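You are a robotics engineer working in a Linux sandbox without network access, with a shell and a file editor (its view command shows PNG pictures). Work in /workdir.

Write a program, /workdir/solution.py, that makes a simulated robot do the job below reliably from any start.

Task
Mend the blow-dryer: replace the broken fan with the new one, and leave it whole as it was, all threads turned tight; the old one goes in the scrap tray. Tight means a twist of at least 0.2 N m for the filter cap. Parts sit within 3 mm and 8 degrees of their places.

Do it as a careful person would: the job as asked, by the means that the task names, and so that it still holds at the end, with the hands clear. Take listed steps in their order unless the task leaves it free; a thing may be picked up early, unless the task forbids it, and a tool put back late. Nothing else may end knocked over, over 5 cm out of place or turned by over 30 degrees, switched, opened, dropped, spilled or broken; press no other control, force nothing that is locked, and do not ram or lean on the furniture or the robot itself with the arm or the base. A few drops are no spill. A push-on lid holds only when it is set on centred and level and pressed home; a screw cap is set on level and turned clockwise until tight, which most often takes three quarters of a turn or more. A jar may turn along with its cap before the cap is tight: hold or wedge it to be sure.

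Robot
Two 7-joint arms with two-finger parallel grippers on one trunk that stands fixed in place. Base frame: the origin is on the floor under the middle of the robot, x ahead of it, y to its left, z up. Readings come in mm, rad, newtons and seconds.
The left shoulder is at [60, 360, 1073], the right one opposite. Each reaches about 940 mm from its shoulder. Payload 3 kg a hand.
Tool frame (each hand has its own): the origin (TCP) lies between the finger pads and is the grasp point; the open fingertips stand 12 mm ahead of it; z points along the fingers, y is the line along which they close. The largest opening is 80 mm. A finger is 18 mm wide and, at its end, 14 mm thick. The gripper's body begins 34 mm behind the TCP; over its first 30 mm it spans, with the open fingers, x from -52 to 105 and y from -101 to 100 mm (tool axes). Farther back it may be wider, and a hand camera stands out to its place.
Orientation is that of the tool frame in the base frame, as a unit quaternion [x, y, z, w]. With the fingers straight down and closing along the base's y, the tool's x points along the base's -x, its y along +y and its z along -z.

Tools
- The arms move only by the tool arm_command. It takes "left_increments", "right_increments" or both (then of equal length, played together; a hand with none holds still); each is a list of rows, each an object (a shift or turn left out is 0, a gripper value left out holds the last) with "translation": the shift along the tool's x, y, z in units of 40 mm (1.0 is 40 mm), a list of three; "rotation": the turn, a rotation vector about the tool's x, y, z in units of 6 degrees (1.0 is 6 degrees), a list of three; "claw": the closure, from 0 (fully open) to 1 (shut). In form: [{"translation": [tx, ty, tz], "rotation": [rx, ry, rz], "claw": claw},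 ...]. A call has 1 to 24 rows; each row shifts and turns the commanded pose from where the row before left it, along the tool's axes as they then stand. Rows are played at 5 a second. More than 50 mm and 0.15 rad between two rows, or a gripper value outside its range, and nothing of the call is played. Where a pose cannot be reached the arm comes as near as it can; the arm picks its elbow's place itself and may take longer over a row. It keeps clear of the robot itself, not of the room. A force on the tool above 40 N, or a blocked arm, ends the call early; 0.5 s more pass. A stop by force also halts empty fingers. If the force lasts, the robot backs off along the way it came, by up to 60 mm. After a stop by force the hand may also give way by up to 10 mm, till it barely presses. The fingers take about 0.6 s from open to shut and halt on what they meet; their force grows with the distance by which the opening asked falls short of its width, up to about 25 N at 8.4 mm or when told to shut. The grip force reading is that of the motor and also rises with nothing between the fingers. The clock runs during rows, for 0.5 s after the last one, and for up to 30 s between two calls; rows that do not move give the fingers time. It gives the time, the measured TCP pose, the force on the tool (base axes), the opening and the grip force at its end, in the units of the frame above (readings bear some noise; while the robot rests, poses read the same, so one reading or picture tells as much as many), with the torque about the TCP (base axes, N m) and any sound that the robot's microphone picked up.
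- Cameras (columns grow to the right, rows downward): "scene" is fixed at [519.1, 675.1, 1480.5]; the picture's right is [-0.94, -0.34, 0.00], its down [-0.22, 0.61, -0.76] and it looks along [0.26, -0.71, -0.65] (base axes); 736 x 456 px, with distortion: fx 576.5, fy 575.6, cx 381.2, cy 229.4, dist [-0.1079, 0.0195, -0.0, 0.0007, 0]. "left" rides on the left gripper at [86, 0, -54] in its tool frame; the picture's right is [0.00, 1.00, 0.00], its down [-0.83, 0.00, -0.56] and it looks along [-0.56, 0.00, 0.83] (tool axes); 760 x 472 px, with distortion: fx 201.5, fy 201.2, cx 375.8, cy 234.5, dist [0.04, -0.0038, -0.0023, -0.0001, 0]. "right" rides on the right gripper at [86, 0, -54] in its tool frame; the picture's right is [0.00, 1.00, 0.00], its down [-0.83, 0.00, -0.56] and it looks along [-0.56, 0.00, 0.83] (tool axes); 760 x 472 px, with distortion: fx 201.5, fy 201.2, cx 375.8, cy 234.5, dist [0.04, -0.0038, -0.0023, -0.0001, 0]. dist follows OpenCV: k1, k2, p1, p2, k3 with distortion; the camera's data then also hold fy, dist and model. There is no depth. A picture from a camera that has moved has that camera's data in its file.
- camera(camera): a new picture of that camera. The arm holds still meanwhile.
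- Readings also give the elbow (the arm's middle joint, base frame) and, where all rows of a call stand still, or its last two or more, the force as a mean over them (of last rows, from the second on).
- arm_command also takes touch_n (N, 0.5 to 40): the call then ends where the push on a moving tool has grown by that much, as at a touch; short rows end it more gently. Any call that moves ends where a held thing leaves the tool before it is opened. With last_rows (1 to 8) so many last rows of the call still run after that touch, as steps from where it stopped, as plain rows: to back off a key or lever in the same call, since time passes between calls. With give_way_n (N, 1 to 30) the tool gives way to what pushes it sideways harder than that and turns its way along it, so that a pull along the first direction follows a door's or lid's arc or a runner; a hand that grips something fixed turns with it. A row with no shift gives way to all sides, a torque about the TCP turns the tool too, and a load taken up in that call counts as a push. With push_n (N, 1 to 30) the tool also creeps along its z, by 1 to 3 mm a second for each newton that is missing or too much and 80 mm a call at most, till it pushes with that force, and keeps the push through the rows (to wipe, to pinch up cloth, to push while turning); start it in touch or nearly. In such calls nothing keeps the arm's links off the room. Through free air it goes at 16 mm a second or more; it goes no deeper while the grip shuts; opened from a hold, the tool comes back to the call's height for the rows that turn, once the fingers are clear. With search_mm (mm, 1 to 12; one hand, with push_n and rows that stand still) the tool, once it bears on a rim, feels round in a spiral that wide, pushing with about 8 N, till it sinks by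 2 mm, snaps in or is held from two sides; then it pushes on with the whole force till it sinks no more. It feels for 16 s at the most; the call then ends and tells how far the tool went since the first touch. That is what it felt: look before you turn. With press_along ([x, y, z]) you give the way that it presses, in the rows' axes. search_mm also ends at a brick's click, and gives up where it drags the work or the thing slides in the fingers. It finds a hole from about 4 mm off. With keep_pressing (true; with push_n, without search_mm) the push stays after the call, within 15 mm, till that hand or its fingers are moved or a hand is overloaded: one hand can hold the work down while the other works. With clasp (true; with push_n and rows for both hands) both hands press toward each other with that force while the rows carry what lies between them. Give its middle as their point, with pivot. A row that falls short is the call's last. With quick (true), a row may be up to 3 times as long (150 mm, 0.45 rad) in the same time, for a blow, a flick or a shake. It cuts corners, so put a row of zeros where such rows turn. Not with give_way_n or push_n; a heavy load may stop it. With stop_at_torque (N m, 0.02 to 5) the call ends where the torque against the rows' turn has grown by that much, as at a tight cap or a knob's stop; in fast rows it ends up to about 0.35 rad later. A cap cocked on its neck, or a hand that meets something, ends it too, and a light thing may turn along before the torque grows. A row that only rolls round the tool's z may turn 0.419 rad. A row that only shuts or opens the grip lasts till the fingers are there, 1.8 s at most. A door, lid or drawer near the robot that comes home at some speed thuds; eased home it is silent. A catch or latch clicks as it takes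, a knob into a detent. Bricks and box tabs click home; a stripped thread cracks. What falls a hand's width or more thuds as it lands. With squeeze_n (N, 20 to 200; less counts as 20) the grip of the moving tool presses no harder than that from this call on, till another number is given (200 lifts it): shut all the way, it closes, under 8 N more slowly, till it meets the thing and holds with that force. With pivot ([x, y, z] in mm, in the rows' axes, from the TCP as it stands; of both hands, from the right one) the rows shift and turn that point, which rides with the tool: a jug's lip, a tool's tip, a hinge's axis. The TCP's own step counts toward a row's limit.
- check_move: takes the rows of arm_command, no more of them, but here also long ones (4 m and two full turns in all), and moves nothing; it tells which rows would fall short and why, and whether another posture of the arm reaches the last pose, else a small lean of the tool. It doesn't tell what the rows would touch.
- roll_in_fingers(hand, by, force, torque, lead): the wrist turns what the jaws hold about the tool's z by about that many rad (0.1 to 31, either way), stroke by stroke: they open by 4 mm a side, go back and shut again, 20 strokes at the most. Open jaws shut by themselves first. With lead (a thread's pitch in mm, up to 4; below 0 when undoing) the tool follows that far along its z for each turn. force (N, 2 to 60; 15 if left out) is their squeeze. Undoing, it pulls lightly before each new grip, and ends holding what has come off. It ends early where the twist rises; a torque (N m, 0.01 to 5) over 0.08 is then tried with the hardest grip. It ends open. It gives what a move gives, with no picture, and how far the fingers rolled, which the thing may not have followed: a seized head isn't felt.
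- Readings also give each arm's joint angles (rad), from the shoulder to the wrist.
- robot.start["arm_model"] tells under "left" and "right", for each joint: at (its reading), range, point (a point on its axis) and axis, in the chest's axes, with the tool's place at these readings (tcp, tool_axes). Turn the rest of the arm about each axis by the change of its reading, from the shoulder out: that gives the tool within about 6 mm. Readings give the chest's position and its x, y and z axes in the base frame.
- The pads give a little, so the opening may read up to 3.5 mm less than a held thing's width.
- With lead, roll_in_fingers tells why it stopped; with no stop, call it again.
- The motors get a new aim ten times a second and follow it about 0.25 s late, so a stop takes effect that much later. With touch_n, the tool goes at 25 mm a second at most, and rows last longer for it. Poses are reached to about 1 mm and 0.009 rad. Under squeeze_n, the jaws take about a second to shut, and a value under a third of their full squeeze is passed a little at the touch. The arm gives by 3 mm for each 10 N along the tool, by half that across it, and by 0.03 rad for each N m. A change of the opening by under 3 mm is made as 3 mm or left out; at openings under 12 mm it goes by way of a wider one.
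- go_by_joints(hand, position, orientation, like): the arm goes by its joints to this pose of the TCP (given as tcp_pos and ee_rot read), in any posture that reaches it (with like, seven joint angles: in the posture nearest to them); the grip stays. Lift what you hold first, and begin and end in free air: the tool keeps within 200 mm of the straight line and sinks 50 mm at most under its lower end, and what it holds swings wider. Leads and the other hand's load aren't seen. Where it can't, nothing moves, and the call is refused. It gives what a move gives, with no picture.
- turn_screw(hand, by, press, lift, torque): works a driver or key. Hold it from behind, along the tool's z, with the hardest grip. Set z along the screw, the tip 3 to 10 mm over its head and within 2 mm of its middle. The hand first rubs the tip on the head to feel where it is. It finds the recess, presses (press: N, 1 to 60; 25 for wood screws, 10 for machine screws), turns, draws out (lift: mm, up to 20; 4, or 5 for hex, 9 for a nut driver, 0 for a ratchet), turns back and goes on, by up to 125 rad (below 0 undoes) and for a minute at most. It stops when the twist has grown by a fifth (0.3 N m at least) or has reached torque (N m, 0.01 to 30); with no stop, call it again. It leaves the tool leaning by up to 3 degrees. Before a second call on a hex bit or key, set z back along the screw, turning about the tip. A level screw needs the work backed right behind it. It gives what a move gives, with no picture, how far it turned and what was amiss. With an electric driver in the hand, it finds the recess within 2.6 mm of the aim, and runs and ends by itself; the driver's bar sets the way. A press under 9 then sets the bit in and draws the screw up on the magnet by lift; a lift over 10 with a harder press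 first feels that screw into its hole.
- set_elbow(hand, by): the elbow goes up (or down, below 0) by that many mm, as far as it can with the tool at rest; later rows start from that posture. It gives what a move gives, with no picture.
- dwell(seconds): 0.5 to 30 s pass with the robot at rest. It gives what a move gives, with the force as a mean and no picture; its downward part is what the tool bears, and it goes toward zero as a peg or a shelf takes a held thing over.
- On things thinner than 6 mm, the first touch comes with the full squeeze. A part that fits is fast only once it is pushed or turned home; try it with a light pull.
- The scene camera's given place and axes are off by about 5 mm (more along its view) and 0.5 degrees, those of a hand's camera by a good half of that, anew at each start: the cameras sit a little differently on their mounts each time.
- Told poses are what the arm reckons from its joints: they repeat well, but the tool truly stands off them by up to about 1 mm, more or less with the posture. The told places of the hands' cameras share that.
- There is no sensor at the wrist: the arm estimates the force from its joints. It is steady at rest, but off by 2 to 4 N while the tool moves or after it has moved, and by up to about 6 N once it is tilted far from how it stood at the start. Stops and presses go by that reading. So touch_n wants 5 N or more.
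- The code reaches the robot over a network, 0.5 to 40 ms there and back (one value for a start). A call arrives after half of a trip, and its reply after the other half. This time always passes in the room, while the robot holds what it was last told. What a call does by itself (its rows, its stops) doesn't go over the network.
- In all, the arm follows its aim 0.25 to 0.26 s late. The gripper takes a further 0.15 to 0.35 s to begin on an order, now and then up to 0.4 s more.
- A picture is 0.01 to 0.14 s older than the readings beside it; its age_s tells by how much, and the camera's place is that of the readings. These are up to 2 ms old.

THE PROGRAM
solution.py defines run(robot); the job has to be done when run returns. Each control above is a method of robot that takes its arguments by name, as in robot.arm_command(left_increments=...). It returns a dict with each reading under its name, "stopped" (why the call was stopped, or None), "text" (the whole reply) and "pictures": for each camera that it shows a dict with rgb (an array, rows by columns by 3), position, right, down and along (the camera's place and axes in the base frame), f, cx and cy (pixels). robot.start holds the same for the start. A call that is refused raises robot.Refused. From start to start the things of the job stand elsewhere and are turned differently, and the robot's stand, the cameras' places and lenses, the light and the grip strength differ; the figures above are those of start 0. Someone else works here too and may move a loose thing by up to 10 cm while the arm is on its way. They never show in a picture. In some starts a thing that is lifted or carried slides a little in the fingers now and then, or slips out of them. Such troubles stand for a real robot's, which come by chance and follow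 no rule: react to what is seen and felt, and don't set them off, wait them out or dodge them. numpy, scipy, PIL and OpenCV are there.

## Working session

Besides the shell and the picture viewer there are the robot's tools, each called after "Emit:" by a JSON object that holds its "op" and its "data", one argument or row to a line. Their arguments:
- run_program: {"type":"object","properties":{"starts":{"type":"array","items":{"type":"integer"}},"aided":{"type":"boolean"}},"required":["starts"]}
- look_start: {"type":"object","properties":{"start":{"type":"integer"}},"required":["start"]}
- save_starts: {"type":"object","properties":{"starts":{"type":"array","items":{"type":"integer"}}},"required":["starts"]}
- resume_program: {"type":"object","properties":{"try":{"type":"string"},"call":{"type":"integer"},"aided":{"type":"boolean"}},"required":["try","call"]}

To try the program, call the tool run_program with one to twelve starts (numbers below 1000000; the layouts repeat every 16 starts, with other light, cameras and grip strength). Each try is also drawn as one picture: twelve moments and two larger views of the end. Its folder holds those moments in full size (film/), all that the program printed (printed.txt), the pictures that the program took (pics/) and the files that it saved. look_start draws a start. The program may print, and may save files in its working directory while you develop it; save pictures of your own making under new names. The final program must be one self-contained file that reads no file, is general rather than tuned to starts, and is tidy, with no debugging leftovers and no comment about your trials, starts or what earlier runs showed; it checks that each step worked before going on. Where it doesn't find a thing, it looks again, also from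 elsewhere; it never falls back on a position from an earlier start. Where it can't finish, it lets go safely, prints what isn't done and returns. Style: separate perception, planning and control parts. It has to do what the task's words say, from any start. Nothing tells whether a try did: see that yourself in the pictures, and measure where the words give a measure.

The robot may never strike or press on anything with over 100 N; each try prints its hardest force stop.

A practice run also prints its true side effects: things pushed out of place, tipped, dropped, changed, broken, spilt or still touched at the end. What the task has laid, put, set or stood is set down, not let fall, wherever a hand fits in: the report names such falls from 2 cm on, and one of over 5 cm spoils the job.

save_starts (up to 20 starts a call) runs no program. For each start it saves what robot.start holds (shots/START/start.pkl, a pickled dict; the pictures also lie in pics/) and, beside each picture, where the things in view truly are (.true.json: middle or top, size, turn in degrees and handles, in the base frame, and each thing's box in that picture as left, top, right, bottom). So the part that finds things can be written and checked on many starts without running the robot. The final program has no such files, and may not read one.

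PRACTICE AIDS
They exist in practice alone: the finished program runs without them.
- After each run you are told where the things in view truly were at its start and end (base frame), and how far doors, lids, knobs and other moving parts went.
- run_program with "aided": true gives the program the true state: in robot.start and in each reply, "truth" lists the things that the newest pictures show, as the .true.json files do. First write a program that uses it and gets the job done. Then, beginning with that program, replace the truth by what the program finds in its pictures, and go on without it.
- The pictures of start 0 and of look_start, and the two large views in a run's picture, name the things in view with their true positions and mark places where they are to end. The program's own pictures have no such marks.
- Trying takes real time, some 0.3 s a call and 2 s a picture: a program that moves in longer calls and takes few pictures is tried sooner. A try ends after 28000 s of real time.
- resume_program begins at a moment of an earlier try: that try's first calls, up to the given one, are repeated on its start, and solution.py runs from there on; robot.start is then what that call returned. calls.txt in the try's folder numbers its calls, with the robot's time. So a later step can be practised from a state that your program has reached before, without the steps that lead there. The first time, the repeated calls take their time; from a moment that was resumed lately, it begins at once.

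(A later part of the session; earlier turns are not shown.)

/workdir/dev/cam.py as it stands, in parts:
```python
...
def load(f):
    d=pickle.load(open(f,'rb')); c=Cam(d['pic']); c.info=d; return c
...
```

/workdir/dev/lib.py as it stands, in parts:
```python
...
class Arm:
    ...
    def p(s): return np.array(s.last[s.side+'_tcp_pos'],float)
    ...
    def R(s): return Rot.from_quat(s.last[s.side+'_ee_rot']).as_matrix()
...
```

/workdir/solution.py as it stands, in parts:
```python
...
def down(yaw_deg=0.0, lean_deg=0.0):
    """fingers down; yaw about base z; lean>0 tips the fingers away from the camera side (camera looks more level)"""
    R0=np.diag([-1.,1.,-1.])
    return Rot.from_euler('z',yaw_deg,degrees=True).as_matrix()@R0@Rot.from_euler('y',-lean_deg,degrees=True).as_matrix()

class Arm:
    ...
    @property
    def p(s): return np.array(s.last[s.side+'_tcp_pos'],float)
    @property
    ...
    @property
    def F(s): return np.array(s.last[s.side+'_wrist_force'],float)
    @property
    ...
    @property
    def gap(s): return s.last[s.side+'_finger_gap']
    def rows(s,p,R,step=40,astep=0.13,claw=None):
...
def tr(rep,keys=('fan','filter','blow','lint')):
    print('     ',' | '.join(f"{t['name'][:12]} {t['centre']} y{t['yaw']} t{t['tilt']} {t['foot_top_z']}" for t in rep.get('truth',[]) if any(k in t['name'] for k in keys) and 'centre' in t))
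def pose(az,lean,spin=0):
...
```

View /workdir/dev/v.png

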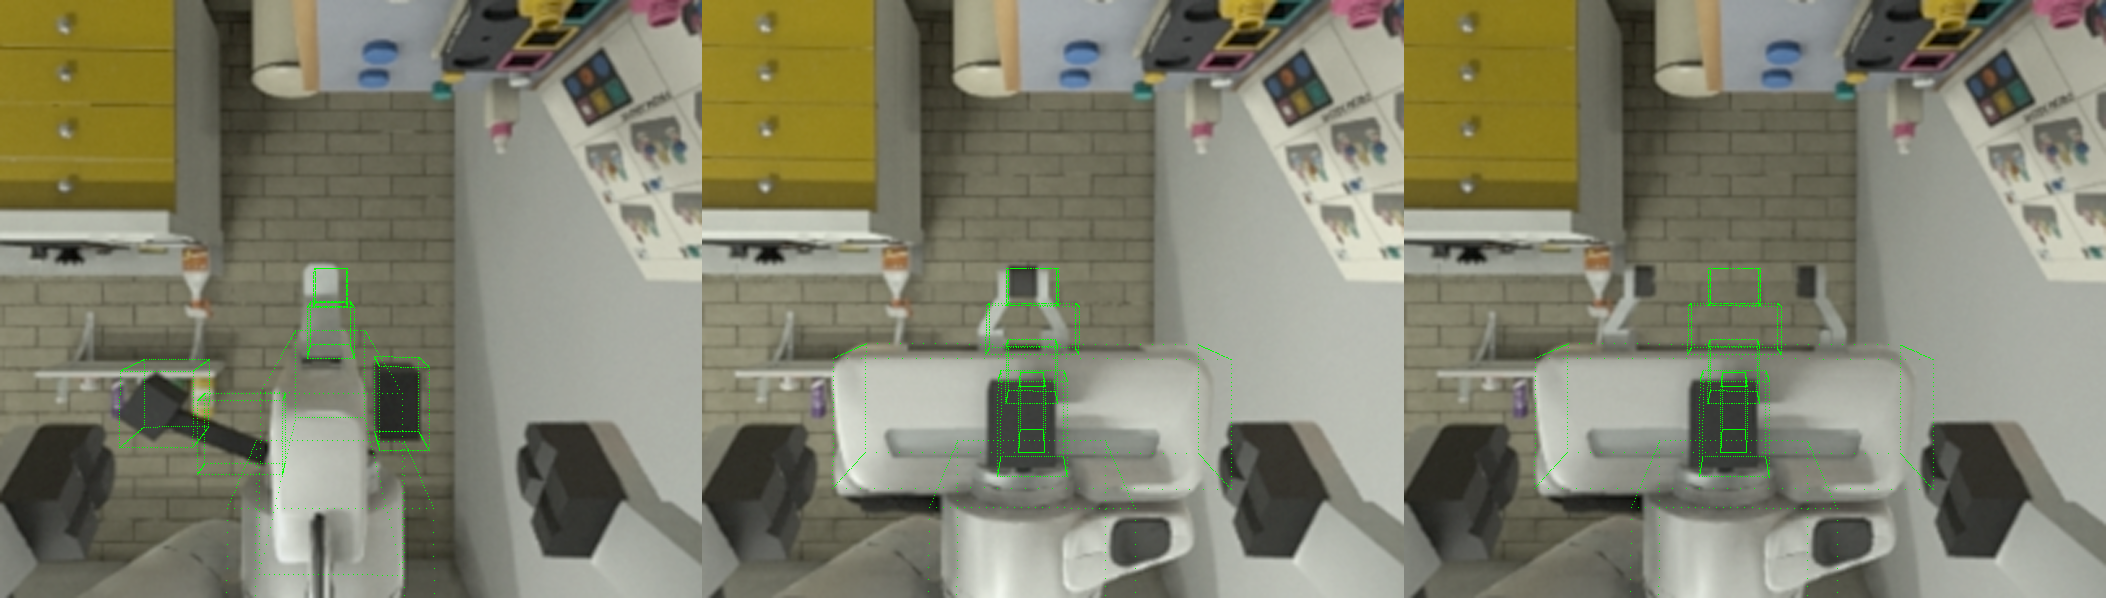

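```bash
cd /workdir; mkdir -p src; cat > src/a_head.py <<'E'
"""Replace the broken fan of a blow-dryer that stands nose-down in its stand.

Filter cap and lint basket come off and wait on the mat, the old fan goes in the scrap tray, the new
one is pressed on, and basket and cap go back. Lengths are in mm, in the base frame unless stated.
"""
import itertools
from dataclasses import dataclass

import cv2
import numpy as np
from scipy import ndimage
from scipy.spatial.transform import Rotation

UP = np.array([0.0, 0.0, 1.0])


@dataclass(frozen=True)
class Part:
    """A round part. Heights count from its foot, the seat's from the bench."""
    name: str
    radius: float
    height: float
    seat: float
    grip_width: float
    tips_above_foot: float


CAP = Part("filter cap", 29.5, 52.0, 118.0, 58.5, 25.0)
BASKET = Part("lint basket", 23.0, 38.5, 124.0, 45.4, 16.5)
OLD_FAN = Part("broken fan", 19.5, 24.0, 131.0, 13.0, 13.5)
NEW_FAN = Part("new fan", 19.5, 24.0, 131.0, 13.0, 13.5)

THREAD_PITCH = 3.0
HANDLE_TOP = 105.0
TRAY_HALF, TRAY_RIM, TRAY_FLOOR = 50.0, 26.0, 4.0
FULL_OPENING = 80.0


class Trouble(Exception):
    """A step could not be done."""


def unit(v):
    return v / np.linalg.norm(v, axis=-1, keepdims=True)


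def turn(axis, degrees):
    return Rotation.from_euler(axis, degrees, degrees=True).as_matrix()


def heading(degrees):
    a = np.radians(degrees)
    return np.stack([np.cos(a), np.sin(a), np.zeros_like(a)], -1)


def attitude(yaw, lean=0.0, spin=0.0):
    """Fingers down with the camera behind them as seen along yaw; lean tips the fingers forward."""
    return turn("z", yaw) @ np.diag([-1.0, 1.0, -1.0]) @ turn("y", -lean) @ turn("z", spin)


def at_height(point, z):
    return np.array([point[0], point[1], z], float)


def lattice(*axes):
    return np.stack(np.meshgrid(*axes, indexing="ij"), -1).reshape(-1, len(axes))

E
cat > dev/plan0.py <<'E'
import sys,json,glob,time
exec(open('/workdir/src/a_head.py').read())
SH={'left':np.array([60,360,1073.]),'right':np.array([60,-360,1073.])}
def hand_boxes(g):
    h=g/2
    return np.array([[(-22,-101,-64),(22,101,-34)],[(-30,-101,-130),(30,101,-64)],[(-52,-16,-84),(-22,16,-40)],[(70,-16,-82),(106,16,-42)],[(22,-8,-100),(72,8,-58)],[(-48,-48,-260),(48,48,-102)],
      [(-9,h,-8),(9,h+14,12)],[(-9,-h-14,-8),(9,-h,12)],[(-11,h,-34),(11,h+27,-8)],[(-11,-h-27,-34),(11,-h,-8)]],float)
def clearance(P,p,R,g):
    B=hand_boxes(g); Q=(P-p)@R
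    d=np.maximum(np.abs(Q[:,None]-B.mean(1))-(B[:,1]-B[:,0])/2,0)
    return np.sqrt((d*d).sum(-1).min())
def lowest(p,R,g):
    B=hand_boxes(g)[:6]; return p[2]+(B.mean(1)@R[2]-((B[:,1]-B[:,0])/2)@np.abs(R[2])).min()
def cyl(c,r,z0,z1,s=7):
    a=np.arange(0,360,s/r*57.3); return np.vstack([c*[1,1,0]+r*heading(a)+z*UP for z in np.linspace(z0,z1,int((z1-z0)/s)+2)]+[at_height(c,z1)])
def box(c,yaw,lo,hi,s=7):
    G=lattice(*[np.linspace(l,h,int((h-l)/s)+2) for l,h in zip(lo,hi)]); e=((G==lo)|(G==hi)).any(1); return c+G[e]@turn('z',yaw).T
def world(s):
    d={}
    for f in glob.glob(f'/workdir/shots/{s}/pics/*.true.json'):
        for t in json.load(open(f))['things']: d[t['name']]=t
    c=at_height(d['filter cap']['centre'],740); fan=at_height(d['new fan']['centre'],740); tray=at_height(d['scrap tray']['top'],740)
    ob=[cyl(c,36,740,858),cyl(c,27,858,872),box(c,65,(25,-14,77),(136,14,105)),box(c,65,(85,-27,0),(97,27,96))]
    ob.append(np.array([c+(117+0.68*z,y,z) for z in range(0,260,8) for y in range(-400,400,8)]))
    for o in ((62,-231),(60,-295),(-20,-295)): ob.append(box(c+(*o,0),8,(-17,-17,0),(17,17,78)))
    ob.append(box(c+(-25,-228,0),0,(-18,-18,0),(18,18,44)))
    ob.append(box(c+(0,290,0),0,(-100,-70,0),(100,70,46)))
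    T=box(tray,d['scrap tray']['yaw'],(-50,-50,0),(50,50,26)); T=T[T[:,2]>750]; 
    Tq=(T-tray)@turn('z',d['scrap tray']['yaw']); ob.append(T[np.abs(Tq[:,:2]).max(1)>49])
    return c,fan,tray,np.vstack(ob)
def reach(side,p,R):
    w=p-207*R[:,2]-SH[side]; a=w@R[:,2]; r=np.sqrt(max(w@w-a*a,0)); return 719-np.hypot(r-88,a)
def score(P,p,R,g):
    P=P[np.linalg.norm(P-p,axis=1)<260]
    return min(min(clearance(P,p+h*UP,R,g) for h in (0,20,45,75,110)),lowest(p,R,g)-740)
if __name__=='__main__':
  for s in range(16):
    c,fan,tray,P=world(s); res={}
    t=time.time()
    for lean in (0,10,-10,20,-20,30,-30,-40):
        L=np.radians(abs(lean)); p=fan+(13.5+12*np.cos(L)+9*np.sin(L))*UP
        best=max((score(P,p,attitude(y,lean),30),y) for y in range(-180,180,10) if max(reach(k,p,attitude(y,lean)) for k in SH)>0)
        res[lean]=(round(best[0]),best[1])
        if best[0]>20: break
    print(s,(fan-c)[:2],res,'reach',[round(reach(k,c+220*UP,attitude(0))) for k in SH],round(time.time()-t,1))
  for s in (0,11):
    c,fan,tray,P=world(s)
    for lean in (0,15,22,30,-15,-22,-30):
        L=np.radians(abs(lean)); p=tray+(4+13.5+12*np.cos(L)+9*np.sin(L))*UP
        print(s,lean,[(y,round(v),round(reach('right',p,attitude(y,lean)))) for y in range(-180,180,10) for v in [score(P,p,attitude(y,lean),25)] if v>7])
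E
python dev/plan0.py
```

```text
0 [-117.   37.] {0: (35, -20)} reach [41, -58] 0.2Traceback (most recent call last):
  File "/workdir/dev/plan0.py", line 38, in <module>
    c,fan,tray,P=world(s); res={}
                 ~~~~~^^^
  File "/workdir/dev/plan0.py", line 22, in world
    c=at_height(d['filter cap']['centre'],740); fan=at_height(d['new fan']['centre'],740); tray=at_height(d['scrap tray']['top'],740)
                                                                                                          ~~~~~~~~~~~~~~~^^^^^^^
KeyError: 'top'
```

```bash
cd /workdir; sed -i "s/at_height(d\['scrap tray'\]\['top'\],740)/at_height(d['scrap tray'].get('top') or d['scrap tray']['centre'],740)/" dev/plan0.py; python dev/plan0.py
```

```text
0 [-117.   37.] {0: (35, -20)} reach [41, -58] 0.2
1 [-19. 162.] {0: (14, -70), 10: (11, 0), -10: (11, 90), 20: (6, -20), -20: (6, -180), 30: (2, 0), -30: (2, -180), -40: (0, 170)} reach [47, 36] 2.2
2 [ 63. 166.] {0: (0, 170), 10: (3, -60), -10: (5, 40), 20: (0, 120), -20: (6, 30), 30: (0, 100), -30: (0, 170), -40: (0, 170)} reach [69, 11] 2.0
3 [-98. 116.] {0: (37, -60)} reach [3, -8] 0.2
4 [-134.  107.] {0: (47, 110)} reach [23, 59] 0.1
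5 [-132.   41.] {0: (50, -20)} reach [23, -32] 0.1
6 [-154.  123.] {0: (60, 90)} reach [47, 36] 0.1
7 [ 11. 173.] {0: (13, -90), 10: (4, -90), -10: (11, 70), 20: (3, -10), -20: (3, 170), 30: (1, -10), -30: (1, 170), -40: (0, 170)} reach [47, 36] 2.3
8 [-110.  117.] {0: (36, -60)} reach [47, 36] 0.2
9 [-83.  48.] {0: (8, -30), 10: (18, 10), -10: (2, -160), 20: (25, -30)} reach [47, 36] 0.5
10 [-91.  79.] {0: (33, -40)} reach [-45, 33] 0.1
11 [-58. 171.] {0: (17, 100), 10: (16, 110), -10: (18, -70), 20: (9, 110), -20: (16, -60), 30: (10, 30), -30: (10, -150), -40: (12, -150)} reach [69, 11] 2.0
12 [-147.    1.] {0: (59, 0)} reach [23, -32] 0.1
13 [-70. 137.] {0: (19, -60), 10: (15, 20), -10: (20, 110), 20: (17, 20), -20: (18, 110), 30: (12, 40), -30: (19, -160), -40: (21, -160)} reach [41, -58] 1.9
14 [-89. 111.] {0: (31, -60)} reach [3, -8] 0.2
15 [-154.   45.] {0: (60, 10)} reach [87, -17] 0.1
0 0 [(-130, 11, -22), (-120, 15, -22), (-110, 15, -22), (-50, 11, -22), (-40, 17, -22), (-30, 15, -22), (-20, 8, -22), (50, 11, -22), (60, 15, -22), (70, 15, -22), (80, 12, -22), (140, 17, -22), (150, 15, -22), (160, 8, -22)]
0 15 [(-120, 7, -66), (-110, 10, -60), (-50, 9, -11), (-40, 11, -3), (140, 15, -46), (150, 10, -54)]
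0 22 [(140, 9, -59)]
0 30 []
0 -15 [(-120, 8, 16), (-110, 13, 10), (-100, 12, 4), (-50, 15, -38), (-40, 15, -46), (-30, 12, -54), (60, 7, -66), (70, 10, -60), (80, 14, -53), (90, 15, -45), (100, 14, -37), (110, 13, -28), (120, 14, -19), (130, 12, -11), (140, 11, -3)]
0 -22 [(-110, 9, 22), (-100, 13, 13), (-90, 11, 3), (-80, 12, -8), (-70, 10, -21), (-60, 11, -34), (-50, 11, -46), (-40, 11, -59), (100, 10, -45), (110, 9, -33)]
0 -30 [(-100, 10, 22)]
11 0 [(-150, 16, 95), (-140, 13, 95), (-50, 17, 95), (-40, 16, 95), (-30, 15, 95), (-20, 15, 95), (-10, 15, 95), (0, 15, 95), (10, 15, 95), (20, 15, 95), (30, 17, 95), (40, 13, 95), (130, 17, 95), (140, 11, 95)]
11 15 [(-60, 15, 86), (-50, 16, 94), (-40, 14, 103), (-30, 13, 111), (-20, 13, 118), (-10, 14, 125), (0, 14, 130), (10, 14, 134), (20, 14, 138), (30, 15, 139), (40, 16, 140), (50, 14, 139)]
11 22 [(-70, 8, 67), (-60, 14, 79), (-50, 15, 92), (-40, 13, 104), (-30, 13, 116), (-20, 13, 126), (-10, 14, 136), (0, 13, 143), (10, 13, 149), (20, 13, 153), (30, 14, 155), (40, 15, 156), (50, 13, 154)]
11 30 [(-70, 12, 54), (-60, 13, 71), (-50, 13, 88), (-40, 12, 104), (-30, 11, 120), (-20, 12, 133), (-10, 13, 145), (0, 12, 155), (10, 12, 161), (20, 12, 166), (30, 13, 168), (40, 13, 169), (50, 12, 168), (60, 8, 164)]
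11 -15 [(-150, 15, 139), (-140, 16, 140), (-130, 14, 139), (120, 15, 86), (130, 16, 94), (140, 12, 103)]
11 -22 [(-150, 14, 155), (-140, 15, 156), (-130, 13, 154), (110, 8, 67), (120, 14, 79), (130, 15, 92), (140, 13, 104)]
11 -30 [(-180, 8, 155), (-170, 8, 161), (-160, 12, 166), (-150, 13, 168), (-140, 14, 169), (-130, 12, 168), (-120, 8, 164), (110, 12, 54), (120, 13, 71), (130, 14, 88), (140, 12, 104), (150, 10, 120), (160, 8, 133), (170, 9, 145)]
```

```bash
cd /workdir
cat > src/c_plan.py <<'E'

# ---------------------------------------------------------------------------------------------
# Planning
# ---------------------------------------------------------------------------------------------

SHOULDER = {"left": np.array([60.0, 360.0, 1073.0]), "right": np.array([60.0, -360.0, 1073.0])}
YAW_RANGE = {"left": (-200, 70), "right": (-70, 200)}
AMPLE_ROOM = 16.0
BODY_BOXES = [
    [(-22, -101, -64), (22, 101, -34)],
    [(-30, -101, -130), (30, 101, -64)],
    [(-52, -16, -84), (-22, 16, -40)],
    [(70, -16, -82), (106, 16, -42)],
    [(22, -8, -100), (72, 8, -58)],
    [(-48, -48, -260), (48, 48, -102)],
]


@dataclass(frozen=True)
class Pose:
    point: np.ndarray
    yaw: float = 0.0
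    lean: float = 0.0

    @property
    def axes(self):
        return attitude(self.yaw, self.lean)

    def shifted(self, by):
        return Pose(self.point + by, self.yaw, self.lean)

    def lifted_to(self, z):
        return Pose(at_height(self.point, z), self.yaw, self.lean)


def spare_reach(side, pose):
    """How much farther the arm could stretch at this pose."""
    fingers = pose.axes[:, 2]
    to_wrist = pose.point - 207 * fingers - SHOULDER[side]
    along = to_wrist @ fingers
    return 719 - np.hypot(np.linalg.norm(to_wrist - along * fingers) - 88, along)


def within_reach(side, pose, spare=12.0):
    """The pose, drawn back toward the shoulder as far as the arm needs."""
    back = unit(at_height(SHOULDER[side] - pose.point, 0))
    while spare_reach(side, pose) < spare:
        pose = pose.shifted(4 * back)
    return pose


def hand_boxes(opening):
    h = opening / 2
    fingers = [[(-9, h, -8), (9, h + 14, 12)], [(-9, -h - 14, -8), (9, -h, 12)],
               [(-11, h, -34), (11, h + 27, -8)], [(-11, -h - 27, -34), (11, -h, -8)]]
    return np.array(BODY_BOXES + fingers, np.float32)


def box_points(low, high, spacing=6.0):
    grid = lattice(*[np.linspace(a, b, int((b - a) / spacing) + 2) for a, b in zip(low, high)])
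    return grid[((grid == low) | (grid == high)).any(1)]


def post_points(foot, radius, height):
    ring = radius * heading(np.arange(0, 360, 340 / radius))
    side = [ring + z * UP for z in np.linspace(0, height, int(height / 6) + 2)]
    return foot + np.vstack(side + [ring / 2 + height * UP, [height * UP]])


def hand_points(pose, opening):
    return pose.point + np.vstack([box_points(*box, 12.0) for box in hand_boxes(opening)]) @ pose.axes.T


class Obstacles:
    """Points on everything that a hand has to keep off, above a level bench."""

    def __init__(self, bench, clouds):
        self.bench = bench
        self.points = np.vstack(clouds).astype(np.float32)

    def near(self, point):
        return Obstacles(self.bench, [self.points[np.linalg.norm(self.points - point, axis=1) < 260]])

    def room(self, pose, opening):
        boxes, axes = hand_boxes(opening), pose.axes
        middle, half = boxes.mean(1), (boxes[:, 1] - boxes[:, 0]) / 2
        lowest = (middle @ axes[2] - half @ np.abs(axes[2]))[:len(BODY_BOXES)].min()
        local = ((self.points - pose.point) @ axes).astype(np.float32)
        local = local[(local[:, 2] < 12 + AMPLE_ROOM) & (np.abs(local[:, 0] - 27) < 79 + AMPLE_ROOM)]
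        outside = np.maximum(np.abs(local[:, None] - middle) - half, 0)
        nearest = np.sqrt((outside ** 2).sum(-1).min(initial=AMPLE_ROOM ** 2))
        return min(nearest, pose.point[2] + lowest - self.bench)


def obstacles(scene, ignoring=None, extra=()):
    along_handle = turn("z", scene.handle).T
    body = CAP.seat + CAP.height if CAP in scene.fitted else OLD_FAN.seat
    clouds = [post_points(scene.axis, 36, CAP.seat), post_points(scene.axis, 28, body),
              scene.axis + box_points((25, -14, 0), (136, 14, HANDLE_TOP)) @ along_handle,
              scene.axis + box_points((85, -27, 0), (97, 27, 96)) @ along_handle,
              scene.clutter, *extra]
    walls = box_points((-TRAY_HALF, -TRAY_HALF, 0), (TRAY_HALF, TRAY_HALF, TRAY_RIM))
    clouds.append(scene.tray + walls[np.abs(walls[:, :2]).max(1) == TRAY_HALF] @ turn("z", scene.tray_yaw).T)
    clouds += [post_points(foot, part.radius, part.height) for part, foot in scene.lying.items() if part != ignoring]
    return Obstacles(scene.bench, clouds)


def grip_height(part, lean=0.0):
    """Height of the TCP over the foot of a gripped part."""
    a = np.radians(abs(lean))
    return part.tips_above_foot + 12 * np.cos(a) + 9 * np.sin(a)


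def approach_opening(part):
    return min(FULL_OPENING, part.grip_width + 20)


def yaws(side, step=10):
    return range(YAW_RANGE[side][0], YAW_RANGE[side][1] + 1, step)


def ranked(side, options, around, opening, least_room=2.0):
    """Of (pose, cost) options, the poses that are clear and in reach, best first."""
    around = around.near(options[0][0].point)
    scored = []
    for pose, cost in options:
        reach = min(spare_reach(side, pose), spare_reach(side, pose.shifted(50 * UP)))
        room = around.room(pose, opening) if reach > 0 else 0
        if room >= least_room:
            scored.append((cost - room - 0.2 * min(reach, 15), len(scored), pose))
    return [pose for *_, pose in sorted(scored)]


def working_side(scene):
    """The arm that best reaches straight down on the dryer."""
    return max(SHOULDER, key=lambda side: spare_reach(side, Pose(scene.seat(CAP) + 60 * UP)))


def grasps(scene, side, part, foot):
    """Ways to take an upright part off the bench. The cap is only taken along its axis, to be turned."""
    leans = (0,) if part == CAP else (0, 10, -10, 20, -20)
    options = [(Pose(foot + grip_height(part, lean) * UP, yaw, lean), 0.25 * abs(lean) + 0.01 * abs(yaw))
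               for lean in leans for yaw in yaws(side, 5)]
    poses = ranked(side, options, obstacles(scene, ignoring=part), approach_opening(part))
    seated = scene.seat(part) - foot
    return [pose for pose in poses if spare_reach(side, pose.shifted(seated + 30 * UP)) > -2]


def parking_places(scene, side, part):
    """Poses that stand a part held straight on a bare spot of the mat, well off everything else."""
    around = obstacles(scene, ignoring=part)
    things = around.points[::3, :2]
    options = []
    for spot in scene.bare_spots:
        gap = np.linalg.norm(things - spot[:2], axis=1).min() - part.radius
        if gap > 20:
            cost = 0.02 * np.linalg.norm(spot - scene.axis) - 0.3 * min(gap, 65)
            options += [(Pose(spot + grip_height(part) * UP, yaw), cost + 0.02 * abs(yaw)) for yaw in (0, 40, -40)]
    options = sorted(options, key=lambda option: option[1])[:240]
    return ranked(side, options, around, approach_opening(part), least_room=6.0) if options else []


def holds_on_handle(scene, side):
    """Poses that rest shut fingertips on the handle, leaning away to leave room over the fan."""
    spot = scene.axis + 55 * heading(scene.handle) + HANDLE_TOP * UP
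    options = []
    for yaw, lean in itertools.product(yaws(side), (45, 52)):
        aside = abs((yaw - scene.handle) % 360 - 180)
        if aside <= 70:
            axes = attitude(yaw, lean)
            options.append((Pose(spot - axes @ (9, 0, 12), yaw, lean), 0.1 * aside + 0.1 * lean))
    around = obstacles(scene)
    around.points = around.points[np.linalg.norm(around.points - spot, axis=1) > 45]
    return ranked(side, options, around, 0.0) if options else []


def pulls(scene, side, foot, other_hand):
    """Ways to take the seated old fan by its hub beside the hand that holds the dryer down."""
    around = obstacles(scene, extra=[hand_points(other_hand, 0.0), hand_points(other_hand.shifted(-30 * UP), 0.0)])
    around.points = around.points[np.linalg.norm(around.points[:, :2] - foot[:2], axis=1) > 30]
    options = [(Pose(foot + grip_height(OLD_FAN, lean) * UP, yaw, lean), 0.1 * lean + 0.01 * abs(yaw))
               for lean in (0, 8, 15, 22, 28) for yaw in yaws(side)]
    return ranked(side, options, around, approach_opening(OLD_FAN), least_room=5.0)


def tray_places(scene, side, held_lean):
    """Poses that set the old fan on the tray's floor, at most a little tilted."""
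    options = []
    for offset in lattice((-15, 0, 15), (-15, 0, 15), (0,)):
        foot = scene.tray + turn("z", scene.tray_yaw) @ offset + TRAY_FLOOR * UP
        for tilt, yaw in itertools.product((0, 7, 14), yaws(side)):
            lean = held_lean - tilt
            point = foot + (grip_height(OLD_FAN, held_lean) + OLD_FAN.radius * np.sin(np.radians(tilt))) * UP
            options.append((Pose(point, yaw, lean), 0.2 * tilt + 0.08 * np.linalg.norm(offset) + 0.005 * abs(yaw)))
    return ranked(side, options, obstacles(scene), OLD_FAN.grip_width + 10)

E
cat > src/b0_scene.py <<'E'

@dataclass
class Scene:
    """What is known of the bench. Places are those of a thing's foot."""
    axis: np.ndarray
    handle: float
    tray: np.ndarray = None
    tray_yaw: float = 0.0
    clutter: np.ndarray = None
    bare_spots: np.ndarray = None
    lying: dict = field(default_factory=dict)
    fitted: list = field(default_factory=lambda: [OLD_FAN, BASKET, CAP])

    @property
    def bench(self):
        return self.axis[2]

    def seat(self, part):
        return self.axis + part.seat * UP

E
sed -i 's/^from dataclasses import dataclass$/from dataclasses import dataclass, field/' src/a_head.py
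cat > dev/plan1.py <<'E'
import sys,json,glob,time
for f in ('a_head','b0_scene','c_plan'): exec(open(f'/workdir/src/{f}.py').read())
def true_clutter(c):
    ob=[np.array([c+(117+0.68*z,y,z) for z in range(0,260,6) for y in range(-400,400,6)])]
    for o in ((62,-231),(60,-295),(-20,-295)): ob.append(c+(*o,0)+box_points((-18,-18,0),(18,18,78)))
    ob.append(c+(-25,-228,0)+box_points((-18,-18,0),(18,18,44)))
    ob.append(c+(0,290,0)+box_points((-100,-70,0),(100,70,46)))
    return np.vstack(ob)
def world(s):
    d={}
    for f in glob.glob(f'/workdir/shots/{s}/pics/*.true.json'):
        for t in json.load(open(f))['things']: d[t['name']]=t
    c=at_height(d['filter cap']['centre'],740); t=d['scrap tray']
    sc=Scene(c,65.,at_height(t.get('top') or t['centre'],740),t['yaw'],true_clutter(c),c+lattice(np.arange(-145,80,10),np.arange(-150,171,10),[0]))
    sc.lying[NEW_FAN]=at_height(d['new fan']['centre'],740)
    return sc
def sh(sc,side,p,g,ign=None): return f"{(p.point-sc.axis).round()} y{p.yaw} l{p.lean} room{obstacles(sc,ign).room(p,g):.0f} r{spare_reach(side,p):.0f}"
if __name__=='__main__':
  for s in map(int,sys.argv[1:]):
    sc=world(s); W=working_side(sc); t=time.time(); print(s,W,sc.axis)
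    for part in (CAP,BASKET):
        p=parking_places(sc,W,part)[0]; print('  park',sh(sc,W,p,approach_opening(part)),round(time.time()-t,1)); sc.lying[part]=at_height(p.point,740); sc.fitted.remove(part)
    h=holds_on_handle(sc,'left')[0]; print('  hold',sh(sc,'left',h,0),round(time.time()-t,1))
    p=pulls(sc,'right',sc.seat(OLD_FAN),h)[0]; print('  pull',sh(sc,'right',p,33),round(time.time()-t,1))
    p=tray_places(sc,'right',p.lean)[0]; print('  tray',sh(sc,'right',p,23),round(time.time()-t,1))
    p=grasps(sc,W,NEW_FAN,sc.lying[NEW_FAN])[0]; print('  pick',sh(sc,W,p,33,NEW_FAN),round(time.time()-t,1))
E
python dev/plan1.py 0 1 2 3 4 9 10 11 13 15
```

```text
0 left [778. 112. 740.]
  park [-115.  -80.   37.] y0 l0.0 room16 r114 0.2
  park [-65. 130.  28.] y-40 l0.0 room16 r135 0.5
  hold [ 23.  52. 120.] y-80 l45 room0 r84 0.5
  pull [  0.   0. 159.] y70 l28 room14 r17 0.5
  tray [  30. -145.   32.] y0 l28 room8 r53 1.0
  pick [-117.   37.   26.] y-35 l0 room16 r161 1.2
1 left [728.  12. 740.]
  park [-115.   60.   37.] y0 l0.0 room16 r176 0.2
  park [-115.  -90.   28.] y0 l0.0 room16 r94 0.4
  hold [ 23.  52. 120.] y-80 l45 room0 r115 0.4
  pull [  0.   0. 158.] y70 l15 room14 r80 0.5
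  tray [  30. -130.   34.] y-40 l8 room16 r75 1.2
  pick [-19. 162.  26.] y-75 l0 room16 r123 1.5
2 left [728.  62. 740.]
  park [-115.   60.   37.] y0 l0.0 room16 r197 0.2
  park [-115.  -90.   28.] y0 l0.0 room16 r123 0.4
  hold [ 23.  52. 120.] y-80 l45 room0 r126 0.4
  pull [  0.   0. 158.] y70 l15 room14 r57 0.5
  tray [  30. -130.   34.] y-40 l8 room16 r56 1.2
  pick [ 63. 166.  27.] y40 l-10 room5 r34 1.5
3 left [778.  12. 740.]
  park [-125.  -40.   37.] y0 l0.0 room16 r92 0.2
  park [-145. -150.   28.] y40 l0.0 room16 r41 0.4
  hold [ 23.  52. 120.] y-80 l45 room0 r67 0.4
  pull [  0.   0. 158.] y70 l15 room14 r35 0.5
  tray [  30. -130.   34.] y-40 l8 room16 r28 1.1
  pick [-98. 116.  26.] y-35 l0 room16 r136 1.3
4 right [728. -38. 740.]
  park [-125.  -40.   37.] y0 l0.0 room16 r188 0.2
  park [-105. -150.   28.] y-40 l0.0 room16 r209 0.4
  hold [ 23.  52. 120.] y-80 l45 room0 r101 0.4
  pull [  0.   0. 158.] y70 l15 room14 r101 0.5
  tray [  30. -130.   34.] y-40 l8 room16 r91 1.3
  pick [-134.  107.   26.] y0 l0 room16 r114 1.5
9 left [728.  12. 740.]
  park [-115.  -70.   37.] y0 l0.0 room16 r107 0.2
  park [-145.  140.   28.] y0 l0.0 room16 r234 0.4
  hold [ 23.  52. 120.] y-80 l45 room0 r115 0.5
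  pull [  0.   0. 158.] y70 l15 room14 r80 0.5
  tray [  30. -130.   34.] y-40 l8 room16 r75 1.3
  pick [-83.  48.  27.] y-35 l10 room12 r171 1.5
10 right [778. -88. 740.]
  park [-125.  -40.   37.] y0 l0.0 room16 r163 0.2
  park [-105. -150.   28.] y-40 l0.0 room16 r173 0.4
  hold [ 23.  52. 120.] y-80 l45 room0 r37 0.4
  pull [  0.   0. 158.] y70 l15 room14 r72 0.5
  tray [  30. -130.   34.] y-40 l8 room16 r55 1.2
  pick [-91.  79.  26.] y-50 l0 room16 r80 1.4
11 left [728.  62. 740.]
  park [-115. -140.   37.] y0 l0.0 room16 r95 0.2
  park [   5. -120.   28.] y-40 l0.0 room15 r8 0.4
  hold [ 23.  52. 120.] y-80 l45 room0 r126 0.4
  pull [  0.   0. 158.] y70 l15 room14 r57 0.5
  tray [-114.   13.   31.] y40 l15 room16 r140 1.0
  pick [-58. 171.  26.] y-80 l0 room16 r175 1.3
13 left [778. 112. 740.]
  park [-125.  -40.   37.] y0 l0.0 room16 r141 0.2
  park [-145.   70.   28.] y-40 l0.0 room16 r198 0.4
  hold [ 23.  52. 120.] y-80 l45 room0 r84 0.4
  pull [  0.   0. 159.] y70 l28 room14 r17 0.4
  tray [  30. -145.   32.] y0 l28 room8 r53 0.8
  pick [-70. 137.  26.] y-60 l0 room16 r141 1.0
15 left [728. 112. 740.]
  park [-115.  -60.   37.] y0 l0.0 room16 r167 0.2
  park [-75. 130.  28.] y0 l0.0 room16 r193 0.4
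  hold [ 23.  52. 120.] y-80 l45 room0 r133 0.5
  pull [  0.   0. 158.] y70 l15 room14 r31 0.5
  tray [  30. -130.   34.] y-40 l8 room16 r34 1.2
  pick [-154.   45.   26.] y-20 l0 room16 r244 1.3
```

```bash
cd /workdir; cat > src/b1_view.py <<'E'

# ---------------------------------------------------------------------------------------------
# Perception
# ---------------------------------------------------------------------------------------------

class View:
    """A picture with its camera, and the pose of the tool that carries the camera."""

    def __init__(self, picture, tcp=None, tool=None, gap=0.0):
        self.rgb = np.asarray(picture["rgb"], np.float32)
        self.origin = np.array(picture["position"], float)
        self.axes = Rotation.from_matrix([picture["right"], picture["down"], picture["along"]]).as_matrix()
        self.focal = np.array([picture["f"], picture.get("fy", picture["f"])])
        self.centre = np.array([picture["cx"], picture["cy"]])
        self.dist = np.array(picture.get("dist", np.zeros(5)), float)
        self.tcp, self.tool, self.gap = tcp, tool, gap

E
cat > src/d_ctrl.py <<'E'

# ---------------------------------------------------------------------------------------------
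# Control
# ---------------------------------------------------------------------------------------------

class Slipped(Trouble):
    """A carried part has left the fingers."""


class Link:
    """The robot and its newest readings."""

    def __init__(self, robot):
        self.robot = robot
        self.reading = robot.start

    def call(self, control, **arguments):
        try:
            self.reading = getattr(self.robot, control)(**arguments)
        except self.robot.Refused as refusal:
            raise Trouble(f"{control} was refused: {refusal}") from None
        return self.reading


class Hand:
    """One arm with its gripper and camera."""

    def __init__(self, link, side):
        self.link, self.side = link, side
        self.holding = None
        self.lens_shift = np.zeros(3)

    def read(self, name):
        return np.array(self.link.reading[f"{self.side}_{name}"], float)

    @property
    def point(self):
        return self.read("tcp_pos")

    @property
    def axes(self):
        return Rotation.from_quat(self.read("ee_rot")).as_matrix()

    @property
    def gap(self):
        return float(self.read("finger_gap"))

    @property
    def lift_force(self):
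        return self.read("wrist_force")[2]

    @property
    def pose(self):
        axes = self.axes
        yaw = np.degrees(np.arctan2(-axes[0, 1], axes[1, 1]))
        wrist = np.degrees(self.read("joint angles")[6] - 0.45) * (1 if self.side == "left" else -1)
        yaw += 360 * round((wrist - yaw) / 360)
        return Pose(self.point, yaw, np.degrees(np.arctan2(axes[:, 2] @ heading(yaw), -axes[2, 2])))

    def rows_along(self, path, step=40.0, turn_step=7.5):
        rows, last = [], self.pose
        point, axes = self.point, self.axes
        for goal in path:
            swing = np.hypot(goal.yaw - last.yaw, goal.lean - last.lean)
            count = max(1, int(np.ceil(max(np.linalg.norm(goal.point - last.point) / step, swing / turn_step))))
            for share in np.arange(1, count + 1) / count:
                next_point = last.point + share * (goal.point - last.point)
                next_axes = attitude(last.yaw + share * (goal.yaw - last.yaw),
                                     last.lean + share * (goal.lean - last.lean))
                rotation = Rotation.from_matrix(axes.T @ next_axes).as_rotvec(degrees=True)
                rows.append({"translation": (axes.T @ (next_point - point) / 40).tolist(),
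                             "rotation": (rotation / 6).tolist()})
                point, axes = next_point, next_axes
            last = goal
        return rows

    def command(self, rows, **options):
        """Play rows. Returns why they were cut short, or None."""
        for first in range(0, len(rows), 24):
            reply = self.link.call("arm_command", **{f"{self.side}_increments": rows[first:first + 24]}, **options)
            if self.holding and self.gap < self.holding.grip_width - 5:
                raise Slipped(f"the {self.holding.name} slipped out of the fingers")
            if reply["stopped"]:
                return reply["stopped"]
        return None

    def can_follow(self, *path):
        rows = self.rows_along(path, step=120.0, turn_step=40.0)
        reply = self.link.robot.check_move(**{f"{self.side}_increments": rows})
        return "every row is in reach" in reply["text"]

    def move(self, *path, step=40.0):
        stopped = self.command(self.rows_along(path, step))
        if stopped and np.linalg.norm(self.point - path[-1].point) > 6:
            raise Trouble(f"the {self.side} arm did not get through: {stopped}")

    def settle(self, pose, within=0.35):
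        """Move to a pose, and correct until the readings agree with it sideways."""
        self.move(pose, step=20.0)
        for _ in range(4):
            if np.linalg.norm((self.point - pose.point)[:2]) <= within:
                break
            self.move(pose)

    def path_over(self, pose, height):
        """Up to a safe height, across, and no farther down than that."""
        now = self.pose
        rise = [within_reach(self.side, now.lifted_to(height), 0.0)] if now.point[2] < height - 3 else []
        return rise + [pose.lifted_to(max(height, pose.point[2]))]

    def lower(self, pose, step=5.0, force=5.0):
        """Go gently toward a pose. Returns whether something was touched on the way."""
        return bool(self.command(self.rows_along([pose], step), touch_n=force))

    def shift(self, by, step=20.0, **options):
        """Shift the commanded pose, which keeps whatever push the hand already has."""
        count = max(1, int(np.ceil(np.linalg.norm(by) / step)))
        return self.command([{"translation": (self.axes.T @ by / count / 40).tolist()}] * count, **options)

    def open(self, opening=FULL_OPENING):
        self.holding = None
        self.command([{"claw": 1 - opening / FULL_OPENING}])

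    def grip(self, part):
        """Shut the fingers. Returns whether they hold something as wide as the part."""
        self.command([{"claw": 1.0}])
        self.holding = part if abs(self.gap - part.grip_width) < 2.5 else None
        return self.holding is not None

    def roll(self, by, torque):
        lead = THREAD_PITCH * np.sign(by)
        return self.link.call("roll_in_fingers", hand=self.side, by=by, force=25, torque=torque, lead=lead)

    def look(self):
        picture = self.link.robot.camera(camera=self.side)["pictures"][self.side]
        view = View(picture, self.point, self.axes, self.gap)
        view.origin += view.tool @ self.lens_shift
        return view

E
cat > dev/job0.py <<'E'

import pickle, traceback
def true_clutter(c):
    ob=[np.array([c+(117+0.68*z,y,z) for z in range(0,260,6) for y in range(-400,400,6)])]
    for o in ((62,-231),(60,-295),(-20,-295)): ob.append(c+(*o,0)+box_points((-18,-18,0),(18,18,78)))
    ob.append(c+(-25,-228,0)+box_points((-18,-18,0),(18,18,44)))
    ob.append(c+(0,290,0)+box_points((-100,-70,0),(100,70,46)))
    return np.vstack(ob)
class Spy:
    def __init__(s,robot):
        s.r=robot; s.start=robot.start; s.Refused=robot.Refused; s.known={}; s.n=0; s.last=robot.start; s.tag='start'; s.note(robot.start); s.calls=0
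    def note(s,rep):
        for t in rep.get('truth') or []:
            if 'centre' in t or 'top' in t: s.known[t['name']]=t
    def __getattr__(s,name):
        def f(**kw):
            rep=getattr(s.r,name)(**kw); s.note(rep); s.calls+=1
            if name=='camera':
                k=kw['camera']; s.n+=1
                pic={a:b for a,b in rep['pictures'][k].items() if a!='rgb'}
                pickle.dump(dict(pic=pic,side=k,call=s.calls,tag=s.tag,p=s.last.get(k+'_tcp_pos'),q=s.last.get(k+'_ee_rot'),gap=s.last.get(k+'_finger_gap'),truth=rep.get('truth')),open(f'{s.calls:03d}_{s.tag}.pkl','wb'))
            elif name=='check_move':
                if 'every row' not in rep['text']: print(s.calls,'   check:',rep['text'][:200])
            else:
                s.last=rep
                x=[l for l in rep['text'].split('\n') if not l.startswith(('left','right','chest','time')) and 'changed by as much' not in l]
                if x: print(s.calls,'   |',x)
            return rep
        return f
    def foot(s,part):
        t=s.known[part.name]; return at_height(t['centre'],t['foot_top_z'][0])
    def rel(s,hand):
        t=s.known[hand.holding.name]
        return f"inhand {(np.array(t['centre'])-hand.point).round(1)} tilt {t['tilt']} gap {hand.gap}"

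class Job:
    def __init__(s,robot):
        s.spy=robot; s.link=Link(robot); s.hands={k:Hand(s.link,k) for k in SHOULDER}
    def look(s,hand,tag):
        s.spy.tag=tag; v=hand.look()
        if hand.holding: print(s.spy.calls,tag,s.spy.rel(hand))
        return v
    def say(s,*a): print(s.spy.calls,*a)
    def rest(s,hand):
        goal=Pose(np.array([480,380 if hand.side=='left' else -380,1050.]))
        hand.move(*hand.path_over(goal,s.high))
    def first(s,hand,poses,height):
        for pose in poses[:12]:
            if hand.can_follow(*hand.path_over(pose,height),pose): return pose
        raise Trouble('no pose')
    def survey(s):
        s.high=1000
        for hand in s.hands.values():
            sign=1 if hand.side=='left' else -1
            hand.move(Pose(np.array([600,200*sign,1070.])))
        for hand in s.hands.values(): s.look(hand,'wide')
        c=s.spy.foot(CAP)*[1,1,0]+740*UP
        s.high=c[2]+220
        for side,spots in (('right',((-110,-60),(-20,-170))),('left',((-110,60),(-110,190),(-10,200)))):
            hand=s.hands[side]
            if side=='right': s.rest(s.hands['left'])
            for o in spots:
                hand.move(within_reach(side,Pose(c+(*o,250)))); s.look(hand,'survey')
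            if side=='right': s.rest(hand)
        t=s.spy.known['scrap tray']
        s.scene=Scene(c,65.,at_height(t.get('top') or t['centre'],740),t['yaw'],true_clutter(c),c+lattice(np.arange(-145,80,10),np.arange(-140,171,10),[0]))
        s.scene.lying[NEW_FAN]=s.spy.foot(NEW_FAN)
        s.hand=s.hands[working_side(s.scene)]
        if s.hand.side=='right': s.rest(s.hands['left'])
    def inspect(s,part,tag,above=45):
        hand=s.hand; top=s.scene.seat(part)+part.height*UP
        for yaw in ((-70,0) if hand.side=='left' else (70,0)):
            pose=within_reach(hand.side,Pose(top+above*UP,yaw),2); hand.move(*hand.path_over(pose,top[2]+above),pose); s.look(hand,tag)
    def take_off(s,part):
        hand=s.hand; hand.open()
        s.inspect(part,'seated_'+part.name.split()[1],35)
        if part==CAP: s.scene.axis=at_height(s.spy.foot(CAP),740)
        grip=Pose(s.scene.seat(part)+grip_height(part)*UP)
        hand.settle(grip.shifted(35*UP))
        if hand.lower(grip): raise Trouble('touched')
        if not hand.grip(part): raise Trouble(f'no grip {hand.gap}')
        s.look(hand,'gripped_'+part.name.split()[1])
        if part==CAP:
            for _ in range(3):
                rep=hand.roll(-16,0.8)
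                if 'come off' in (rep['stopped'] or ''): break
            else: raise Trouble('cap not off')
            s.say('cap off',hand.pose,hand.gap)
        hand.move(hand.pose.lifted_to(s.high-5),step=10)
        s.look(hand,'lifted_'+part.name.split()[1])
        s.scene.fitted.remove(part)
        pose=s.first(hand,parking_places(s.scene,hand.side,part),s.high)
        hand.move(*hand.path_over(pose,s.high-5),pose.shifted(25*UP))
        s.look(hand,'carried_'+part.name.split()[1])
        touched=hand.lower(pose.shifted(-12*UP),step=4); s.say('park',touched,(hand.point-pose.point).round(1))
        hand.open(approach_opening(part)); hand.move(pose.shifted(55*UP)); s.look(hand,'parked_'+part.name.split()[1])
        s.scene.lying[part]=at_height(pose.point,740)
    def remove_fan(s):
        sc=s.scene; L,R=s.hands['left'],s.hands['right']
        s.inspect(OLD_FAN,'seated_old',30)
        if s.hand is R: s.rest(R)
        hold=s.first(L,holds_on_handle(sc,'left'),s.high)
        L.move(*L.path_over(hold,s.high)); L.open(0); L.move(hold.shifted(15*UP))
        touched=L.lower(hold.shifted(-10*UP),step=3,force=6); s.say('hold',touched,(L.point-hold.point).round(1),L.read('wrist_force'))
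        L.shift(-5*UP,step=2); s.say('   ',L.read('wrist_force'))
        pull=s.first(R,pulls(sc,'right',sc.seat(OLD_FAN),hold),s.high); s.say(pull)
        R.open(approach_opening(OLD_FAN)); R.move(*R.path_over(pull,s.high),pull.shifted(28*UP)); s.look(R,'pull')
        if R.lower(pull): raise Trouble('touched')
        if not R.grip(OLD_FAN): raise Trouble(f'no grip {R.gap}')
        s.look(R,'gripped_old')
        R.shift(32*UP,step=3); s.say('pulled',(R.point-pull.point).round(1),R.read('wrist_force'),L.read('wrist_force')); s.look(R,'lifted_old')
        sc.fitted.remove(OLD_FAN)
        R.move(within_reach('right',R.pose.shifted(15*UP+25*unit(at_height(-R.axes[:,2],0))),2))
        L.move(hold.shifted(30*UP-20*hold.axes[:,2])); s.rest(L); L.open()
        place=s.first(R,tray_places(sc,'right',pull.lean),s.high-15); s.say(place)
        R.move(*R.path_over(place,s.high-15)); s.look(R,'tray_high')
        t=s.spy.known['scrap tray']; tray=at_height(t.get('top') or t['centre'],740)
        if np.linalg.norm(tray-sc.tray)>4:
            s.say('TRAY MOVED',tray-sc.tray); sc.tray,sc.tray_yaw=tray,t['yaw']; place=s.first(R,tray_places(sc,'right',pull.lean),s.high-15); R.move(*R.path_over(place,s.high-15))
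        R.move(place.shifted(85*UP)); s.look(R,'tray_low')
        touched=R.lower(place.shifted(-8*UP)); s.say('tray',touched,(R.point-place.point).round(1))
        R.open(23); R.move(place.shifted(90*UP)); s.look(R,'tray_done')
        if s.hand is L: s.rest(R)
        else: R.open()
    def fetch(s,part):
        sc=s.scene; hand=s.hand; name=part.name.split()[1]
        for _ in range(4):
            pose=s.first(hand,grasps(sc,hand.side,part,sc.lying[part]),s.high)
            hand.move(*hand.path_over(pose,s.high-10)); s.look(hand,'fetch_high_'+name)
            if np.linalg.norm(s.spy.foot(part)-sc.lying[part])<8:
                hand.move(pose.shifted(45*UP)); s.look(hand,'fetch_low_'+name)
            moved=s.spy.foot(part)-sc.lying[part]; sc.lying[part]=s.spy.foot(part)
            if np.linalg.norm(moved)<8: break
            s.say('MOVED',part.name,moved)
        pose=pose.shifted(moved*[1,1,0]); s.say('fetch',part.name,pose)
        hand.open(approach_opening(part)); hand.settle(pose.shifted(25*UP))
        if hand.lower(pose): raise Trouble(f'touched {hand.point-pose.point}')
        if not hand.grip(part): s.look(hand,'missed'); raise Trouble(f'no grip {hand.gap} {s.spy.foot(part)-sc.lying[part]}')
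        s.look(hand,'picked_'+name); del sc.lying[part]
        hand.move(pose.shifted(40*UP),step=15); s.look(hand,'raised_'+name)
        return pose
    def put_on(s,part):
        sc=s.scene; hand=s.hand; name=part.name.split()[1]
        pick=s.fetch(part)
        goal=Pose(sc.seat(part)+grip_height(part,pick.lean)*UP,pick.yaw,pick.lean)
        entry={NEW_FAN:15,BASKET:31,CAP:45}[part]
        hand.move(*hand.path_over(goal,goal.point[2]+entry+15)); s.look(hand,'over_'+name)
        off=(sc.axis+[0.4,0.3,0]-s.spy.foot(part))*[1,1,0]
        goal=Pose(at_height(hand.point+off,goal.point[2]),goal.yaw,goal.lean)
        seated={NEW_FAN:4,BASKET:4,CAP:9}[part]
        for o in [(0,0)]+[1.5*heading(a)[:2] for a in range(0,360,60)]:
            g=goal.shifted(np.r_[o,0])
            hand.settle(g.shifted((entry+3)*UP))
            touched=hand.lower(g.shifted(-8*UP),step=3); dz=hand.point[2]-goal.point[2]
            s.say('insert',name,np.round(o,1),touched,round(dz,1))
            if dz<seated: break
            hand.move(hand.pose.lifted_to(goal.point[2]+entry+3),step=6)
        else: raise Trouble('not in')
        s.look(hand,'inserted_'+name)
        if part==NEW_FAN:
            for _ in range(9):
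                hand.shift(-2*UP); s.say('   press',hand.lift_force,(hand.point[2]-goal.point[2]).round(1))
                if 'snap' in s.link.reading['text'] or hand.lift_force>27: break
            hand.shift(hand.lift_force/2.2*UP); s.say('   ',hand.lift_force)
        if part==CAP:
            hand.holding=None
            for _ in range(3):
                rep=hand.roll(16,0.5)
                if 'twist' in (rep['stopped'] or ''): break
            s.say('tight',hand.pose)
        hand.open(approach_opening(part)); hand.move(hand.pose.shifted(45*UP),step=15); s.look(hand,'fitted_'+name); s.say(s.spy.known[part.name])
        sc.fitted.append(part)
    def run(s):
        s.survey(); s.take_off(CAP); s.take_off(BASKET); s.remove_fan()
        s.hand.open(); s.inspect(NEW_FAN,'shaft',12)
        for part in (NEW_FAN,BASKET,CAP): s.put_on(part)
        s.rest(s.hand); print('DONE')
def run(robot):
    job=Job(Spy(robot))
    try: job.run()
    except Trouble as e:
        print('TROUBLE',e)
        for h in job.hands.values():
            print(h.side,h.pose,h.gap)
            if h.holding:
                part=h.holding; h.holding=None; job.link.call('dwell',seconds=2); job.look(h,'lost'); h.move(h.pose.lifted_to(1000)); job.look(h,'lost'); job.spy.camera(camera='scene'); print(job.spy.known[part.name])
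E
cat src/a_head.py src/b0_scene.py src/b1_view.py src/c_plan.py src/d_ctrl.py dev/job0.py > solution.py; python -c "import solution"
```

```text
(no output)
```

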